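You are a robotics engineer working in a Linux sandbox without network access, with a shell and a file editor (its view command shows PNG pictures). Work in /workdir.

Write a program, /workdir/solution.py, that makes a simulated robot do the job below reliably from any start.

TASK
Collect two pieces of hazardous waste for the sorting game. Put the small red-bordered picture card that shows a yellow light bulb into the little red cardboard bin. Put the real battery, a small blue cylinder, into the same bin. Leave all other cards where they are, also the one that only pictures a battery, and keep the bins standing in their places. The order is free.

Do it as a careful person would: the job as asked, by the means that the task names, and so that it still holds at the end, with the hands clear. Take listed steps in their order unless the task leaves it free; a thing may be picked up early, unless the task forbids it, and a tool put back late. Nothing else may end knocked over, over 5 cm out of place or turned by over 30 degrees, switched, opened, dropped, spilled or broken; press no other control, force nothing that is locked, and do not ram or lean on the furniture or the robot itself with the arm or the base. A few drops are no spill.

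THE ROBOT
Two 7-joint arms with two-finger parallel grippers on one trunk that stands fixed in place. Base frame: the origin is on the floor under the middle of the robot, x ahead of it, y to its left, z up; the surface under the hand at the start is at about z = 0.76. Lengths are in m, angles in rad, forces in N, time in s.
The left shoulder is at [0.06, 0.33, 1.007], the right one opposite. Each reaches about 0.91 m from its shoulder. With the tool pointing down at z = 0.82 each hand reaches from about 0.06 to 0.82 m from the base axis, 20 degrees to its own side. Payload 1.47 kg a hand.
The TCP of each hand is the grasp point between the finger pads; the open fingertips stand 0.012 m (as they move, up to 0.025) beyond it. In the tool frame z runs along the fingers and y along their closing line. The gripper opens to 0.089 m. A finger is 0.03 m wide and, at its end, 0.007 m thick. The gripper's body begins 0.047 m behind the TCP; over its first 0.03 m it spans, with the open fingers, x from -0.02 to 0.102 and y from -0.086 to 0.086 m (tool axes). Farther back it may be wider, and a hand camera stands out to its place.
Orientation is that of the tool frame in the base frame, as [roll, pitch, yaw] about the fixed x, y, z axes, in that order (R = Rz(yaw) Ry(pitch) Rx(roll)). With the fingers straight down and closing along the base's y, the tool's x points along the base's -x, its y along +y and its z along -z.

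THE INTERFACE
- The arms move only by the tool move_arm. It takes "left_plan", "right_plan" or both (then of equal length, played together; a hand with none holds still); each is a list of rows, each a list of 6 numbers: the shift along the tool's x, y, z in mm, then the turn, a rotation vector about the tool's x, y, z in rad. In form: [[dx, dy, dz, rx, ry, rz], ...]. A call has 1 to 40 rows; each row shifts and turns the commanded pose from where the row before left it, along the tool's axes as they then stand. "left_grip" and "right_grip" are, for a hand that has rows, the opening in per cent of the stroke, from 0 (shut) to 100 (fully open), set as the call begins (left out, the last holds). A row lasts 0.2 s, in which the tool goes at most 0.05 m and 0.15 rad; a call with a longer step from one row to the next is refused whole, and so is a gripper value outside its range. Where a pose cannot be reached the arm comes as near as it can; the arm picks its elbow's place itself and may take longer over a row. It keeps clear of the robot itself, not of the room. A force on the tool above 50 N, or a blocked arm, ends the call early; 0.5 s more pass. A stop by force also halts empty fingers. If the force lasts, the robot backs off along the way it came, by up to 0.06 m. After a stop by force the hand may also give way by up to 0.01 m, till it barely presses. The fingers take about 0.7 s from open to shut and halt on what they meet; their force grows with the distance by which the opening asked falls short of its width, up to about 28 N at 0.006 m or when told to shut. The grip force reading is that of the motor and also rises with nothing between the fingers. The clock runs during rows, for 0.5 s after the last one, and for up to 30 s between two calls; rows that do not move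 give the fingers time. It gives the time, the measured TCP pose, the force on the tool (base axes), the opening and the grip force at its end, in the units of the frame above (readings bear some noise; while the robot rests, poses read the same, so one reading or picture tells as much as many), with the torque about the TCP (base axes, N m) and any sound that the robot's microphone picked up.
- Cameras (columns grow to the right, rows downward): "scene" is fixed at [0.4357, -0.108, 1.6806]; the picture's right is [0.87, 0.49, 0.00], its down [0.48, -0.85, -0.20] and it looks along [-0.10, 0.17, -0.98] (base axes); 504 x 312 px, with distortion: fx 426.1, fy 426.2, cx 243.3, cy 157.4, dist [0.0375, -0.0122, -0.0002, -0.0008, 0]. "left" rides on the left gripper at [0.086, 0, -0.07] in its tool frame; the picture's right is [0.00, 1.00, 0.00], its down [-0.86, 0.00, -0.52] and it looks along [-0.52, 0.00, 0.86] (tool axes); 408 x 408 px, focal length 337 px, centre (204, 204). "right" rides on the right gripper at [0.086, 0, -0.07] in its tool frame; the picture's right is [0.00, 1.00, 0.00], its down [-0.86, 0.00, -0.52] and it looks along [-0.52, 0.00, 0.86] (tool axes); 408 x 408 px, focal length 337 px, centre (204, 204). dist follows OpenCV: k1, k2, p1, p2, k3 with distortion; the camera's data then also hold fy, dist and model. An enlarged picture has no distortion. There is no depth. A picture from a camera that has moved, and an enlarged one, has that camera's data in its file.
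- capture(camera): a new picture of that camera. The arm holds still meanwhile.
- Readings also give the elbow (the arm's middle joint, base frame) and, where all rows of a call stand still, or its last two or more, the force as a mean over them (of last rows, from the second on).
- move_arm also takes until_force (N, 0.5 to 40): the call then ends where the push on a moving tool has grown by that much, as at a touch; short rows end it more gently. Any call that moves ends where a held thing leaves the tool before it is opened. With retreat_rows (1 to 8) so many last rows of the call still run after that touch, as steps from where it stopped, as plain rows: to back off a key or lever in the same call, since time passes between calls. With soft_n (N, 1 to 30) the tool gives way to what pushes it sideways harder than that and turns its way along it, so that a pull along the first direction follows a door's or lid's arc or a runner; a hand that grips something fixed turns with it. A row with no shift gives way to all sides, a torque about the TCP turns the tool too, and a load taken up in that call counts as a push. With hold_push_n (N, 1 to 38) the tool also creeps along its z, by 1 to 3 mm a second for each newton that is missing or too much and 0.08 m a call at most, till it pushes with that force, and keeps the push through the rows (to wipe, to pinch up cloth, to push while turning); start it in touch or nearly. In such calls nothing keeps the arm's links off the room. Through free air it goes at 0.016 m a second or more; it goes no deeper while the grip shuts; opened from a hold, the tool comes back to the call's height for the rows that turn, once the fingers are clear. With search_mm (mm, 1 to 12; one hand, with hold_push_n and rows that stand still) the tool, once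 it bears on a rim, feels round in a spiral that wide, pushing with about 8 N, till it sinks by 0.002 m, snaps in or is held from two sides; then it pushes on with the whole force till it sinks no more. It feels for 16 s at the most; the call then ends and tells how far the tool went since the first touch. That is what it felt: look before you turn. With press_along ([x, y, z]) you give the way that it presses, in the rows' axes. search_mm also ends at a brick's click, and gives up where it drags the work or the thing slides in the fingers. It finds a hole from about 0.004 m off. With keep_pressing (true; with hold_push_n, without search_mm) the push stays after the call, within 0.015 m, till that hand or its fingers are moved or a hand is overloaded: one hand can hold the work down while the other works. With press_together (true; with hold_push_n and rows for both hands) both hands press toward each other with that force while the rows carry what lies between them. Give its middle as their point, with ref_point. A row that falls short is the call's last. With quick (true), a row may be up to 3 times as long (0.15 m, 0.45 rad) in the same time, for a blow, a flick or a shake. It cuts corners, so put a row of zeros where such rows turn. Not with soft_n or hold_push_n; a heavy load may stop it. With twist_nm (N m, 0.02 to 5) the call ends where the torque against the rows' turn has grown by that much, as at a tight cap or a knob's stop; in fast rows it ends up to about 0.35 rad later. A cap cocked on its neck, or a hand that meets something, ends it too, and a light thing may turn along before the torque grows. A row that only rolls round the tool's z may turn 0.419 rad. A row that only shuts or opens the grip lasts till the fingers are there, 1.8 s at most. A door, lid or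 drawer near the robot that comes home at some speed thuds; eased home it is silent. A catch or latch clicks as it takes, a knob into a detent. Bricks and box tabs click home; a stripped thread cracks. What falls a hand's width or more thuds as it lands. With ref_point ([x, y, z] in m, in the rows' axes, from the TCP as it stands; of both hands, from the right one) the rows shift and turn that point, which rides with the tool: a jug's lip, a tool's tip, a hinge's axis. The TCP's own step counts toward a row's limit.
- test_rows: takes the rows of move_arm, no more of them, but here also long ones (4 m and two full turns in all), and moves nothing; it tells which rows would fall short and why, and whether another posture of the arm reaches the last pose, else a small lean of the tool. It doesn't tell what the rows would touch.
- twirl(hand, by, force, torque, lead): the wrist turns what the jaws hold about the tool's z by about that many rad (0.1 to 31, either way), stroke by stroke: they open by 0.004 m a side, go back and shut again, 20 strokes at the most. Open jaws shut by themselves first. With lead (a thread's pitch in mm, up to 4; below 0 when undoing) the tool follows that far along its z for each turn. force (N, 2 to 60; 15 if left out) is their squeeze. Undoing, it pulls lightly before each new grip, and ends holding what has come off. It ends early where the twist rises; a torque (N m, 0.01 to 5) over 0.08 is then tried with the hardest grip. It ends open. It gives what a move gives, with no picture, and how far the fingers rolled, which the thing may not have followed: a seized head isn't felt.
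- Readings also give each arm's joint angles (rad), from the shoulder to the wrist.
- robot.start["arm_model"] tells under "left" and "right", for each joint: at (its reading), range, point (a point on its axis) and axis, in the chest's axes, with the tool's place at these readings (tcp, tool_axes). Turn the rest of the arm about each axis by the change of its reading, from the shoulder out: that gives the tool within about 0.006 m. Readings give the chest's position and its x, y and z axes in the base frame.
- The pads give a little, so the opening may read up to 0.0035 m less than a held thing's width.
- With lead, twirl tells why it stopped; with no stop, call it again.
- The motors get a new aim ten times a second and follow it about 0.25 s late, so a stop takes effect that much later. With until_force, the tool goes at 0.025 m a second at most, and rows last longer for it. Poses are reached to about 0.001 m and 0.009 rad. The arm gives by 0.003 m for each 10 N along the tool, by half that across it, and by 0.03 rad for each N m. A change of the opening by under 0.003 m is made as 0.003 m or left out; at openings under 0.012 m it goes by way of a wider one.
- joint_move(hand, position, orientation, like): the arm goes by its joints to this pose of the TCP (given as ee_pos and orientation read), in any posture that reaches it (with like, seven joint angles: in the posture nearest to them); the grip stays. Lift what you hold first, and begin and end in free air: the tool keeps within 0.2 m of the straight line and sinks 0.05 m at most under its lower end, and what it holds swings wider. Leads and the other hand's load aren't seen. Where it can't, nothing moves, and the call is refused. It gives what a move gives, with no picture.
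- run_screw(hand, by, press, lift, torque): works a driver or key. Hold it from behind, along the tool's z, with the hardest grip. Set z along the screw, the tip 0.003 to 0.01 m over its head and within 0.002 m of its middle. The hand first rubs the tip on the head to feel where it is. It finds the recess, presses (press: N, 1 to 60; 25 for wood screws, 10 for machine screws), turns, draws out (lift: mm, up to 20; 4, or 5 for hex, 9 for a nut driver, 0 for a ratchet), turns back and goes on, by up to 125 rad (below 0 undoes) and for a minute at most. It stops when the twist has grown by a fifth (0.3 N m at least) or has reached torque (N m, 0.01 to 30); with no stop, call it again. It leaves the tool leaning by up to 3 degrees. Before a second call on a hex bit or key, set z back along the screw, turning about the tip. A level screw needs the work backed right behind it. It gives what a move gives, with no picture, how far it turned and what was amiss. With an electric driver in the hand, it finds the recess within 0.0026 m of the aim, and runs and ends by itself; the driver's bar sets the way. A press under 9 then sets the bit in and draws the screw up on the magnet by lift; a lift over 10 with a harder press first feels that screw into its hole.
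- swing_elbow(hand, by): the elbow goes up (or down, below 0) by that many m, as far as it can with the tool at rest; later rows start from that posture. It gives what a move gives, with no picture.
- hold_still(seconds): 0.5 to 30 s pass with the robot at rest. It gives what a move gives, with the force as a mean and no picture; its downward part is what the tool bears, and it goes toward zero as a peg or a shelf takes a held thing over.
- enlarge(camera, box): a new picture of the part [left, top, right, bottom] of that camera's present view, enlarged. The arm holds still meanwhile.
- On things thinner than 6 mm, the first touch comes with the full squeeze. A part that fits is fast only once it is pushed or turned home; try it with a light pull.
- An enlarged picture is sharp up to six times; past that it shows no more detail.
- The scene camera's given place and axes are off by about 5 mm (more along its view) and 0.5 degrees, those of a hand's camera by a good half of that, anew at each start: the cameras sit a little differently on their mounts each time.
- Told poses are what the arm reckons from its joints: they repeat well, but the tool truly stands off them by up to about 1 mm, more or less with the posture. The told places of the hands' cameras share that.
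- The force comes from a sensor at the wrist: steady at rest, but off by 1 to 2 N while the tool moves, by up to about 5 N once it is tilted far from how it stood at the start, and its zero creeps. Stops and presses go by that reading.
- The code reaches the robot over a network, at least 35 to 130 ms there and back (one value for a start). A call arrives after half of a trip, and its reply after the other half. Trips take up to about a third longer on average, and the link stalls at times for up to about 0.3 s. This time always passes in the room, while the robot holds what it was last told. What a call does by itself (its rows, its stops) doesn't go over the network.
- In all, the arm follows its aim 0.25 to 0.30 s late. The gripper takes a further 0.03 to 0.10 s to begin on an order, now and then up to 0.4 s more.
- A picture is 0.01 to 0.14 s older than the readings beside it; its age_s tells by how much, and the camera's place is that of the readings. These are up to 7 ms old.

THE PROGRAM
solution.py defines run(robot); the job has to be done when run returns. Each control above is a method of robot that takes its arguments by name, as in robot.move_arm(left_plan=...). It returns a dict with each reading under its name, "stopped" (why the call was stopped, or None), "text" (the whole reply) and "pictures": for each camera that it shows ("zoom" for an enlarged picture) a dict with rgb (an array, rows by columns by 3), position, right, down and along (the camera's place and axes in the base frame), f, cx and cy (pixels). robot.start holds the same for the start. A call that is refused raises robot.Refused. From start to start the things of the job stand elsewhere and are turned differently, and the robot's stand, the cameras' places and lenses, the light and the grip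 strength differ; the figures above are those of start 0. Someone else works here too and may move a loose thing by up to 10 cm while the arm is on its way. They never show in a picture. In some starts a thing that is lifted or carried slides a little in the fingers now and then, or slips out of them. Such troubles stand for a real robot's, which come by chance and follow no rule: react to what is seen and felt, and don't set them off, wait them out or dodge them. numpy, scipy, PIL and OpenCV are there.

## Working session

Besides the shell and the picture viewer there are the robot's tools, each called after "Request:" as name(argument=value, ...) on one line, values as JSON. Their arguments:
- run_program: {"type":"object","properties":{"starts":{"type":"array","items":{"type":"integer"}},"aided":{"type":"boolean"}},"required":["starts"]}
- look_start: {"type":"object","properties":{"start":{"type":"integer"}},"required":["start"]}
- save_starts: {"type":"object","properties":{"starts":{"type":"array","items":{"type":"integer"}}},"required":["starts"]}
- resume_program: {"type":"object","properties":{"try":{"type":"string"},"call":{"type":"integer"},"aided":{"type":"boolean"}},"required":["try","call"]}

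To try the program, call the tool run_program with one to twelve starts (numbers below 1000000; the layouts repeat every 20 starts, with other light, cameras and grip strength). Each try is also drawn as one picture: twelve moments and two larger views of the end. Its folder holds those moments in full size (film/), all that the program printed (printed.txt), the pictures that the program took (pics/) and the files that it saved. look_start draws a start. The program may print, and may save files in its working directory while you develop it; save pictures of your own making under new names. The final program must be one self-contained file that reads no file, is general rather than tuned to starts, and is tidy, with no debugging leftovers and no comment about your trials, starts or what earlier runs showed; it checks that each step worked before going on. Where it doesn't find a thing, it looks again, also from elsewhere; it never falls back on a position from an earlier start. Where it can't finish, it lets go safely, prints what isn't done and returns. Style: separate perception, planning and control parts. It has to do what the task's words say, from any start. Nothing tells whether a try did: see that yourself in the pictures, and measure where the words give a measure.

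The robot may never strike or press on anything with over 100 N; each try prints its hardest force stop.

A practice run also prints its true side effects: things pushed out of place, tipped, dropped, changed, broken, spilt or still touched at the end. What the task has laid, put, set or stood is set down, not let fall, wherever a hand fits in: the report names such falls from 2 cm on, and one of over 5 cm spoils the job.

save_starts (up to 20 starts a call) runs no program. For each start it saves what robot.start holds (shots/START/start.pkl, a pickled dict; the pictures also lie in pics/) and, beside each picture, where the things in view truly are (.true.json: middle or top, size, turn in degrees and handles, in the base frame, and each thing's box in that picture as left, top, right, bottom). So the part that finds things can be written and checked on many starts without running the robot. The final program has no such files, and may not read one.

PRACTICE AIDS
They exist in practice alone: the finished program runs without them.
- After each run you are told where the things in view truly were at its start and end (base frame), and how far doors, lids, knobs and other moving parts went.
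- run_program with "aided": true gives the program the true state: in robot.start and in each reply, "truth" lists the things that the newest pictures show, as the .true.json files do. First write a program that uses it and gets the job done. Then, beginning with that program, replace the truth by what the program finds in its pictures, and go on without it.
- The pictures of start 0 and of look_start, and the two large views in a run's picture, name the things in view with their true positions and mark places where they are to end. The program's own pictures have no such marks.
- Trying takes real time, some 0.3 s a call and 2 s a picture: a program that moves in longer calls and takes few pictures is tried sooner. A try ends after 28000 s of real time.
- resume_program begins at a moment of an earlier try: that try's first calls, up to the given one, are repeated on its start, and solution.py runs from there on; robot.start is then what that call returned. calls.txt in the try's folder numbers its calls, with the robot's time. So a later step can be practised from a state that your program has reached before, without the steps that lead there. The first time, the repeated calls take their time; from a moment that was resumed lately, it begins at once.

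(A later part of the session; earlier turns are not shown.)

```bash
cd /workdir && ls && cat build.sh lg.sh && cat src/a_head.py src/b_perception.py
```

```text
__pycache__
build.sh
dev
lg.sh
pics
runs
shots
solution.py
src
start0
cd /workdir; cat src/a_head.py src/b_perception.py src/c_planning.py src/d_control.py > dev/sol.py
cp dev/sol.py solution.py; [ "$1" = debug ] && cat dev/debug_tail.py >> solution.py; [ -n "$2" ] && cat $2 >> solution.py; python3 -m py_compile solution.py
# usage: lg.sh run from to
awk -v a=$2 -v b=$3 '/^[0-9]/{n=$1} n>=a&&n<=b' runs/$1/log.txt | grep -v "green_bin\|mount" | sed "s/{'camera': //; s/capture/cap/; s/ F \[[^]]*\]//; s/stopped in row//; s/([a-z]* hand): the force on the tool.*/FORCE/; s/; the commanded.*//; s/[][,(')}]//g; s/\b0\././g; s/ g -1//; s/light_bulb_//" | cut -c1-150
"""Put the light bulb card and the real battery into the red bin.

The file has four parts: geometry (shapes of the things and of the hand),
perception (pictures to poses), planning (poses to grasps, routes and drop-off
places) and control (moves, and the job with its checks).
Lengths are in metres, angles in radians, places in the base frame.
"""
import itertools
from dataclasses import dataclass, replace
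from functools import cached_property

import cv2
import numpy as np
from scipy.optimize import minimize
from scipy.spatial.transform import Rotation

# ----------------------------------------------------------------------------
# Geometry
# ----------------------------------------------------------------------------

TABLE_Z = 0.76
BIN_HEIGHT = 0.05
RIM_Z = TABLE_Z + BIN_HEIGHT
CARD_SIDE, CARD_FIELD, CARD_THICKNESS = 0.030, 0.0246, 0.0027
BATTERY_LENGTH, BATTERY_DIAMETER = 0.050, 0.0144

CARD, BATTERY = "light bulb card", "battery"
RED_BIN, GREEN_BIN = "red bin", "green bin"

HANDS = ("left", "right")
SIDE = {"left": 1.0, "right": -1.0}
FINGER_HALF_WIDTH = 0.015
CAMERA_IN_TOOL = np.array([0.086, 0.0, -0.07])
TIP_LIFT = {CARD: 0.0, BATTERY: 0.002}     # fingertips above the underside of a held thing


def unit(angle):
    return np.array([np.cos(angle), np.sin(angle)])


def turn(angle):
    """Matrix of a turn in the plane."""
    return np.column_stack([unit(angle), unit(angle + np.pi / 2)])


def wrap(angle, period=2 * np.pi):
    return (angle + period / 2) % period - period / 2


def box(xs, ys, zs):
    return np.array(list(itertools.product(xs, ys, zs)), float)


def square(side, z):
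    return box((-side / 2, side / 2), (-side / 2, side / 2), (z,))


def hull(points):
    """Convex outline of points in the plane, its inside to the left of each edge."""
    return points[cv2.convexHull(points.astype(np.float32), returnPoints=False)[:, 0]]


def tip_reach(opening):
    """How far the fingertips stand beyond the TCP; they swing out as they close."""
    return float(np.interp(opening, [0.0, 0.014, 0.029, 0.040, 0.053, 0.070, 0.089],
                           [0.0243, 0.0252, 0.025, 0.0241, 0.0224, 0.0185, 0.0123]))


# A bin is a wedge with slightly bulging sides; its x axis points to the wide end.
BIN_RIM = np.array([[44.2, 28.2], [21.3, 28.3], [-1.7, 26.8], [-24.7, 23.5], [-47.7, 18.5],
                    [-44.9, -20.1], [-21.7, -24.2], [1.4, -27.1], [24.5, -28.7],
                    [47.6, -29.1]]) / 1000
BIN_FOOT = np.array([[44.4, 33.0], [-47.3, 18.9], [-44.7, -20.3], [48.8, -27.9]]) / 1000
BIN_SHAPE = np.array([[*p, BIN_HEIGHT] for p in BIN_RIM] + [[*p, 0.0] for p in BIN_FOOT])

# Corner points of each thing as it rests on the table; the battery lies along x.
SHAPES = {
    CARD: square(CARD_SIDE, CARD_THICKNESS),
    BATTERY: np.array([[end * BATTERY_LENGTH / 2, *((unit(a) + [0, 1]) * BATTERY_DIAMETER / 2)]
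                       for end in (-1, 1) for a in np.arange(12) * np.pi / 6]),
    RED_BIN: BIN_SHAPE,
    GREEN_BIN: BIN_SHAPE,
}


@dataclass(frozen=True, eq=False)
class Thing:
    """A thing resting on the table, and how well a picture bore it out (0 to 1)."""
    kind: str
    xy: np.ndarray
    yaw: float
    score: float = 0.0

    def to_base(self, points):
        """Base frame places of points given in the thing's own frame."""
        flat = points[:, :2] @ turn(self.yaw).T + self.xy
        return flat if points.shape[1] == 2 else np.column_stack([flat, points[:, 2] + TABLE_Z])

    @property
    def corners(self):
        return self.to_base(SHAPES[self.kind])

    @cached_property
    def footprint(self):
        return hull(self.corners[:, :2])

    def distance(self, points):
        """Distance of points from the footprint, below 0 inside it."""
        start = self.footprint
        edge = np.roll(start, -1, axis=0) - start
        offset = np.atleast_2d(points)[:, None] - start
        share = np.clip((offset * edge).sum(2) / ((edge ** 2).sum(1) + 1e-18), 0, 1)
        nearest = np.linalg.norm(offset - share[..., None] * edge, axis=2).min(1)
        inside = (edge[:, 0] * offset[..., 1] >= edge[:, 1] * offset[..., 0]).all(1)
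        return np.where(inside, -nearest, nearest)


# ----------------------------------------------------------------------------
# Perception
# ----------------------------------------------------------------------------

WORK_AREA = np.array([[0.30, -0.75], [0.86, 0.75]])
LIKELY, SURE = 0.22, 0.5     # scores: worth a closer look; good enough to act on


def ramp(value, low, high):
    return np.clip((value - low) / (high - low), 0, 1).astype(np.float32)


def disc(diameter):
    size = max(3, int(diameter) | 1)
    return cv2.getStructuringElement(cv2.MORPH_ELLIPSE, (size, size))


def sample(image, pixels, outside=0.0):
    """Values of an image between its pixels; pixels has the shape (rows, columns, 2)."""
    return cv2.remap(image, (pixels - 0.5).astype(np.float32), None, cv2.INTER_LINEAR,
                     borderMode=cv2.BORDER_CONSTANT, borderValue=outside)


def climb(score, start, steps):
    """The parameters near start with the best score, and that score."""
    start, steps = np.asarray(start, float), np.asarray(steps, float)
    simplex = np.vstack([np.zeros(len(start)), np.eye(len(start))])
    best = minimize(lambda u: -score(start + u * steps), simplex[0], method="Nelder-Mead",
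                    options={"initial_simplex": simplex, "xatol": 0.02, "fatol": 1e-3,
                             "maxfev": 150})
    return start + best.x * steps, -best.fun


class View:
    """One picture with its camera's geometry and its colour cues (each 0 to 1).

    For a hand camera, opening is the gripper's opening and mount the error of the
    camera's told place along the picture's right, down and viewing axes.
    """

    # The picture's right, down and viewing axes of a hand camera, in the tool frame.
    AXES_IN_TOOL = np.array([[0.0, 1.0, 0.0], [-0.8559, 0.0, -0.5172], [-0.5172, 0.0, 0.8559]])

    def __init__(self, picture, opening=None, mount=(0.0, 0.0, 0.0)):
        self.axes = np.array([picture["right"], picture["down"], picture["along"]], float)
        self.told_place = np.array(picture["position"], float)
        self.place = self.told_place + np.asarray(mount) @ self.axes
        self.focal = np.array([picture["f"], picture.get("fy", picture["f"])], float)
        self.centre = np.array([picture["cx"], picture["cy"]], float)
        self.radial = np.array(picture.get("dist", (0.0, 0.0)), float)[:2]
        self.opening = opening
        rgb = cv2.GaussianBlur(np.asarray(picture["rgb"], np.float32), (0, 0), 0.6)
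        self.r, self.g, self.b = cv2.split(rgb)

    # Camera geometry

    def _stretch(self, flat):
        radius2 = np.minimum((flat ** 2).sum(-1, keepdims=True), 1.0)
        return 1 + self.radial[0] * radius2 + self.radial[1] * radius2 ** 2

    def project(self, points):
        local = (np.asarray(points) - self.place) @ self.axes.T
        flat = local[..., :2] / np.maximum(local[..., 2:], 0.01)
        return flat * self._stretch(flat) * self.focal + self.centre

    def on_plane(self, pixels, z):
        """Where the rays through these pixels meet the level plane at height z."""
        flat = (np.asarray(pixels) - self.centre) / self.focal
        rays = flat / self._stretch(flat) @ self.axes[:2] + self.axes[2]
        fall = np.minimum(rays[..., 2:], -1e-3)
        return self.place[:2] + rays[..., :2] * (z - self.place[2]) / fall

    def scale(self, xy, z=TABLE_Z):
        """Pixels per metre at a place."""
        return self.focal[0] / max((np.append(xy, z) - self.place) @ self.axes[2], 0.05)

    def from_tool(self, points):
        """Base frame places of points given in the frame of the tool that bears the camera."""
        return (points - CAMERA_IN_TOOL) @ self.AXES_IN_TOOL.T @ self.axes + self.told_place

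    def region(self, points):
        """Mask of the pixels that the convex body with these corners covers."""
        mask = np.zeros(self.r.shape, np.uint8)
        outline = np.clip(hull(self.project(points)) - 0.5, -1e4, 1e4)
        cv2.fillConvexPoly(mask, np.round(outline).astype(np.int32), 1)
        return mask > 0

    @cached_property
    def clear(self):
        """1 where the camera's own fingers are not in the way."""
        hidden = np.zeros(self.r.shape, bool)
        if self.opening is not None:
            half, tip = self.opening / 2, tip_reach(self.opening)
            parts = [box((-0.016, 0.016), (half, half + 0.0075), (tip, tip - 0.04)),
                     box((-0.012, 0.012), (half, half + 0.015), (tip - 0.008, tip - 0.045)),
                     np.vstack([box((-0.016, 0.016), (half, half + 0.019), (tip - 0.04,)),
                                box((-0.016, 0.016), (half, half + 0.06), (tip - 0.065,))])]
            for part, side in itertools.product(parts, (1, -1)):
                hidden |= self.region(self.from_tool(part * [1, side, 1]))
        return 1 - cv2.dilate(hidden.astype(np.float32), disc(5))

    # Colour cues

    @cached_property
    def table_tint(self):
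        """Red and green of the blue table top as shares of its blue."""
        red, green = self.r / (self.b + 1), self.g / (self.b + 1)
        table = (self.b > 110) & (abs(red - 0.48) < 0.16) & (abs(green - 0.72) < 0.1)
        if table.mean() < 0.03:
            return 0.47, 0.71
        return float(np.median(red[table])), float(np.median(green[table]))

    @cached_property
    def red(self):
        return (ramp(self.r - np.maximum(1.25 * self.g, 0.85 * self.b), 0, 30)
                * (1 - self.yellow))

    @cached_property
    def green(self):
        return (ramp(self.g - np.maximum(1.2 * self.r, 0.85 * self.b), 2, 12)
                * (1 - ramp(self.r, 120, 150)))

    @cached_property
    def yellow(self):
        return (ramp(np.minimum(self.r, self.g) - self.b, 20, 50)
                * ramp(self.g / (self.r + 1), 0.6, 0.72))

    @cached_property
    def navy(self):
        """A blue deeper than that of the table or of a shadow on it."""
        return ramp(self.table_tint[1] * self.b - np.maximum(self.g, self.r), 6, 15)

    @cached_property
    def pale(self):
        """White, grey or silver."""
        brightest = np.maximum(np.maximum(self.r, self.g), self.b)
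        evenness = np.minimum(np.minimum(self.r, self.g), self.b) / (brightest + 1)
        tint = self.table_tint[0]
        return ramp(evenness, tint + 0.08, tint + 0.24) * ramp(brightest, 45, 75)

    @cached_property
    def black(self):
        brightest = np.maximum(np.maximum(self.r, self.g), self.b)
        return (1 - ramp(brightest, 45, 175)) * (1 - self.green) * (1 - self.red)

    @cached_property
    def bare(self):
        """The empty table top."""
        bluish = ramp(self.b - self.r, 20, 35) * ramp(self.b - self.g, 10, 20)
        return bluish * (1 - self.pale) * (1 - self.navy)

    # Measurements

    def blobs(self, cue, z, least, most):
        """Middles of the patches of a cue whose area, taken at height z, is within limits."""
        mask = cv2.morphologyEx((cue * self.clear > 0.5).astype(np.uint8),
                                cv2.MORPH_CLOSE, disc(5))
        middles = []
        for contour in cv2.findContours(mask, cv2.RETR_EXTERNAL, cv2.CHAIN_APPROX_SIMPLE)[0]:
            if len(contour) < 4:
                continue
            outline = self.on_plane(cv2.convexHull(contour)[:, 0] + 0.5, z)
            moments = cv2.moments((outline * 1000).astype(np.float32))
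            if least <= moments["m00"] / 1e6 <= most:
                middle = np.array([moments["m10"], moments["m01"]]) / moments["m00"] / 1000
                if (middle > WORK_AREA[0]).all() and (middle < WORK_AREA[1]).all():
                    middles.append(middle)
        return middles

    def contrast(self, cue, starts, ends, band, clear=None):
        """How much more a cue shows just left of these edges than just right of them.

        Stretches that are hidden or out of the picture count as 0.
        """
        clear = self.clear if clear is None else clear
        edges = ends - starts
        lengths = np.linalg.norm(edges, axis=1) + 1e-9
        total = np.cumsum(lengths)
        stations = (np.arange(120) + 0.5) / 120 * total[-1]
        index = np.searchsorted(total, stations)
        along = edges[index] / lengths[index, None]
        points = ends[index] - along * (total[index] - stations)[:, None]
        inward = along[:, ::-1] * [-1, 1]
        depths = band * np.array([0.1, 0.3, 0.55, 0.9, -0.1, -0.3, -0.55, -0.9])
        pixels = points + depths[:, None, None] * inward
        votes = (sample(cue, pixels) - 0.5) * sample(clear, pixels)
        return float(votes[:4].mean() - votes[4:].mean())

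    def outline_score(self, cue, corners, band, clear=None):
        """Contrast of a cue along the outline of a convex body."""
        outline = hull(self.project(corners))
        return self.contrast(cue, outline, np.roll(outline, -1, axis=0), band, clear)

    def share(self, cue, corners):
        """Mean of a cue over the visible part of a convex body."""
        inside = self.region(corners) & (self.clear > 0.5)
        return float(cue[inside].mean()) if inside.any() else 0.0


def measure_mount(picture, opening):
    """Error of a hand camera's told place, from where its own fingertips appear.

    Returns the error along the picture's axes and the score of the fit.
    """
    view = View(picture)
    half, tip = opening / 2, tip_reach(opening)
    pad = np.array(PAD_EDGES) / 1000 + [0, half, tip]
    edges = view.from_tool(np.vstack([pad, pad[:, ::-1] * [1, -1, 1]]))

    def score(mount, band):
        pixels = view.project(edges - np.asarray(mount) @ view.axes)
        return view.contrast(view.black, pixels[:, 0], pixels[:, 1], band)

    mount = max(itertools.product(np.linspace(-0.009, 0.009, 7), repeat=3),
                key=lambda m: score(m, 12))
    mount, _ = climb(lambda m: score(m, 10), mount, [0.002] * 3)
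    return climb(lambda m: score(m, 4), mount, [0.0007] * 3)


# Edges of a finger's outline as its camera sees them, in mm from the middle of the pad's tip.
PAD_EDGES = [[[-14.5, 0.0, -22.0], [-14.5, 0.0, -4.0]],
             [[-11.0, 0.0, -0.7], [12.0, 0.0, -0.7]],
             [[15.0, 2.0, -0.3], [15.0, 6.5, -0.3]],
             [[15.5, 7.2, -1.5], [15.5, 7.2, -13.0]]]


def fit_thing(kind, score, seed, yaws, spread):
    """Pose near the seed at which score(thing, coarse) is best."""
    def at(pose, coarse):
        return score(Thing(kind, np.array(pose[:2]), pose[2]), coarse)

    shifts = [np.zeros(2)] + [spread * unit(a) for a in np.arange(6) * np.pi / 3]
    starts = [max(([*(seed + shift), yaw] for shift in shifts), key=lambda p: at(p, True))
              for yaw in yaws]
    starts.sort(key=lambda p: -at(p, True))
    if at(starts[0], True) < LIKELY / 2:
        return Thing(kind, seed, 0.0)
    fits = []
    for start in starts[:len(starts) // 5]:
        pose, _ = climb(lambda p: at(p, True), start, [0.003, 0.003, 0.1])
        fits.append(climb(lambda p: at(p, False), pose, [0.001, 0.001, 0.03]))
    pose, best = max(fits, key=lambda fit: fit[1])
    return Thing(kind, pose[:2], wrap(pose[2]), best)


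def find_bins(view, kind):
    cue = view.red if kind == RED_BIN else view.green
    cue = cv2.morphologyEx(cue, cv2.MORPH_CLOSE, disc(5))
    for seed in view.blobs(cue, TABLE_Z + BIN_HEIGHT / 2, 0.002, 0.025):
        scale = view.scale(seed)

        def score(thing, coarse):
            band = max(3.0, scale * (0.012 if coarse else 0.003))
            return view.outline_score(cue, thing.corners, band)

        yield fit_thing(kind, score, seed, np.arange(20) * np.pi / 10, 0.01)


def find_bulb_cards(view):
    """Cards with a red border round a pale field that bears a bulb's worth of yellow."""
    field = square(CARD_FIELD, CARD_THICKNESS)
    for seed in view.blobs(view.yellow, TABLE_Z + CARD_THICKNESS, 30e-6, 350e-6):
        band = max(1.5, view.scale(seed) * 0.0027)

        def score(thing, coarse):
            width = band * (1.5 if coarse else 1.0)
            return (view.outline_score(view.red, thing.corners, width)
                    - view.outline_score(view.red, thing.to_base(field), width)) / 2

        card = fit_thing(CARD, score, seed, np.arange(10) * np.pi / 20, 0.0025)
        if 0.12 < view.share(view.yellow, card.to_base(field)) < 0.4:
            yield card


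def find_card_backs(view):
    """Cards that lie face down: pale squares without a picture."""
    cue = cv2.morphologyEx(view.pale, cv2.MORPH_CLOSE, disc(5))
    for seed in view.blobs(cue, TABLE_Z + CARD_THICKNESS, 450e-6, 1400e-6):
        scale = view.scale(seed)

        def score(thing, coarse):
            band = max(2.0, scale * (0.006 if coarse else 0.003))
            return view.outline_score(cue, thing.corners, band)

        card = fit_thing(CARD, score, seed, np.arange(10) * np.pi / 20, 0.003)
        if view.share(cue, card.corners) > 0.85:
            yield card


def battery_cue(view, scale):
    """Deep blue, and such patches of silver as are no wider than the battery."""
    broad = cv2.morphologyEx(view.pale, cv2.MORPH_OPEN, np.ones((int(scale * 0.018) | 1,) * 2))
    cue = np.maximum(view.navy, np.clip(view.pale - cv2.dilate(broad, disc(5)), 0, 1))
    return cv2.morphologyEx(cue, cv2.MORPH_CLOSE, disc(scale * 0.005))


def find_batteries(view):
    tried = []
    for seed in view.blobs(view.navy, TABLE_Z + BATTERY_DIAMETER / 2, 60e-6, 1400e-6):
        if any(battery.distance(seed)[0] < 0 for battery in tried):
            continue
        scale = view.scale(seed)
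        cue = battery_cue(view, scale)

        def score(thing, coarse):
            band = max(2.5, scale * (0.008 if coarse else 0.004))
            return view.outline_score(cue, thing.corners, band)

        battery = fit_thing(BATTERY, score, seed, np.arange(12) * np.pi / 12, 0.006)
        if battery.score > LIKELY and view.share(view.navy, battery.corners) > 0.15:
            tried.append(battery)
            yield replace(battery, score=battery.score * view.share(cue, battery.corners))


def find(view, kind, may_be_flipped=False):
    """All likely sightings of a kind of thing in a view, the best first."""
    if kind == CARD:
        found = [*find_bulb_cards(view), *(find_card_backs(view) if may_be_flipped else ())]
    elif kind == BATTERY:
        found = find_batteries(view)
    else:
        found = find_bins(view, kind)
    return sorted((thing for thing in found if thing.score > LIKELY), key=lambda t: -t.score)


def in_plain_view(view, thing, bins):
    """Whether the place of a thing is in the picture and behind neither finger nor bin."""
    free = view.clear.copy()
    for other in bins:
        free[view.region(other.corners)] = 0
    middle = thing.corners.mean(0)
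    points = np.array([middle + (thing.corners - middle) * share for share in (0.3, 0.6, 0.9)])
    return sample(free, view.project(points)).mean() > 0.85


def held_offset(view, kind):
    """How far ahead of the fingers' middle, away from the camera, a held thing sits.

    None if it doesn't show between the fingers.
    """
    tip = tip_reach(view.opening)

    def between_fingers(shape, ahead):
        return view.from_tool(shape * [1, 1, -1] + [-ahead, 0, tip + TIP_LIFT[kind]])

    if kind == CARD:
        shape, cue = square(CARD_FIELD, CARD_THICKNESS), np.maximum(view.pale, view.yellow)
    else:
        middle = between_fingers(SHAPES[kind], 0.0).mean(0)
        shape, cue = SHAPES[kind], battery_cue(view, view.scale(middle[:2], middle[2]))
    score, ahead = max((view.outline_score(cue, between_fingers(shape, ahead), 12), ahead)
                       for ahead in np.arange(-0.025, 0.025, 0.0005))
    return ahead if score > LIKELY else None


def shows_in_bin(view, container, kind):
    """Whether the card's pale field or the battery's blue shows within a bin's rim."""
    mouth = container.to_base(BIN_SHAPE[:len(BIN_RIM)] * [0.94, 0.9, 1])
    cue = np.maximum(view.pale, view.yellow) if kind == CARD else view.navy
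    scale = view.scale(container.xy)
    mask = ((cue * view.clear > 0.5) & view.region(mouth)).astype(np.uint8)
    mask = cv2.morphologyEx(mask, cv2.MORPH_CLOSE, disc(scale * 0.003))
    mask = cv2.morphologyEx(mask, cv2.MORPH_OPEN, disc(scale * 0.004))
    return mask.sum() / scale ** 2 > (170e-6 if kind == CARD else 80e-6)


class TableMap:
    """Where bare table top has been seen, on a grid over the work area."""
    CELL = 0.005

    def __init__(self):
        xs, ys = (np.arange(low, high, self.CELL) for low, high in WORK_AREA.T)
        self.points = np.stack(np.meshgrid(xs, ys, [TABLE_Z], indexing="ij"), -1)[:, :, 0]
        self.bare = np.zeros(self.points.shape[:2], bool)

    def add(self, view):
        self.bare |= sample(view.bare * view.clear, view.project(self.points)) > 0.5

    def open_places(self, radius):
        """Places with at least this much bare table all round, and how much each has."""
        padded = np.pad(self.bare, 1).astype(np.uint8)
        room = cv2.distanceTransform(padded, cv2.DIST_L2, 5)[1:-1:3, 1:-1:3] * self.CELL
        return self.points[::3, ::3, :2][room >= radius], room[room >= radius]
```

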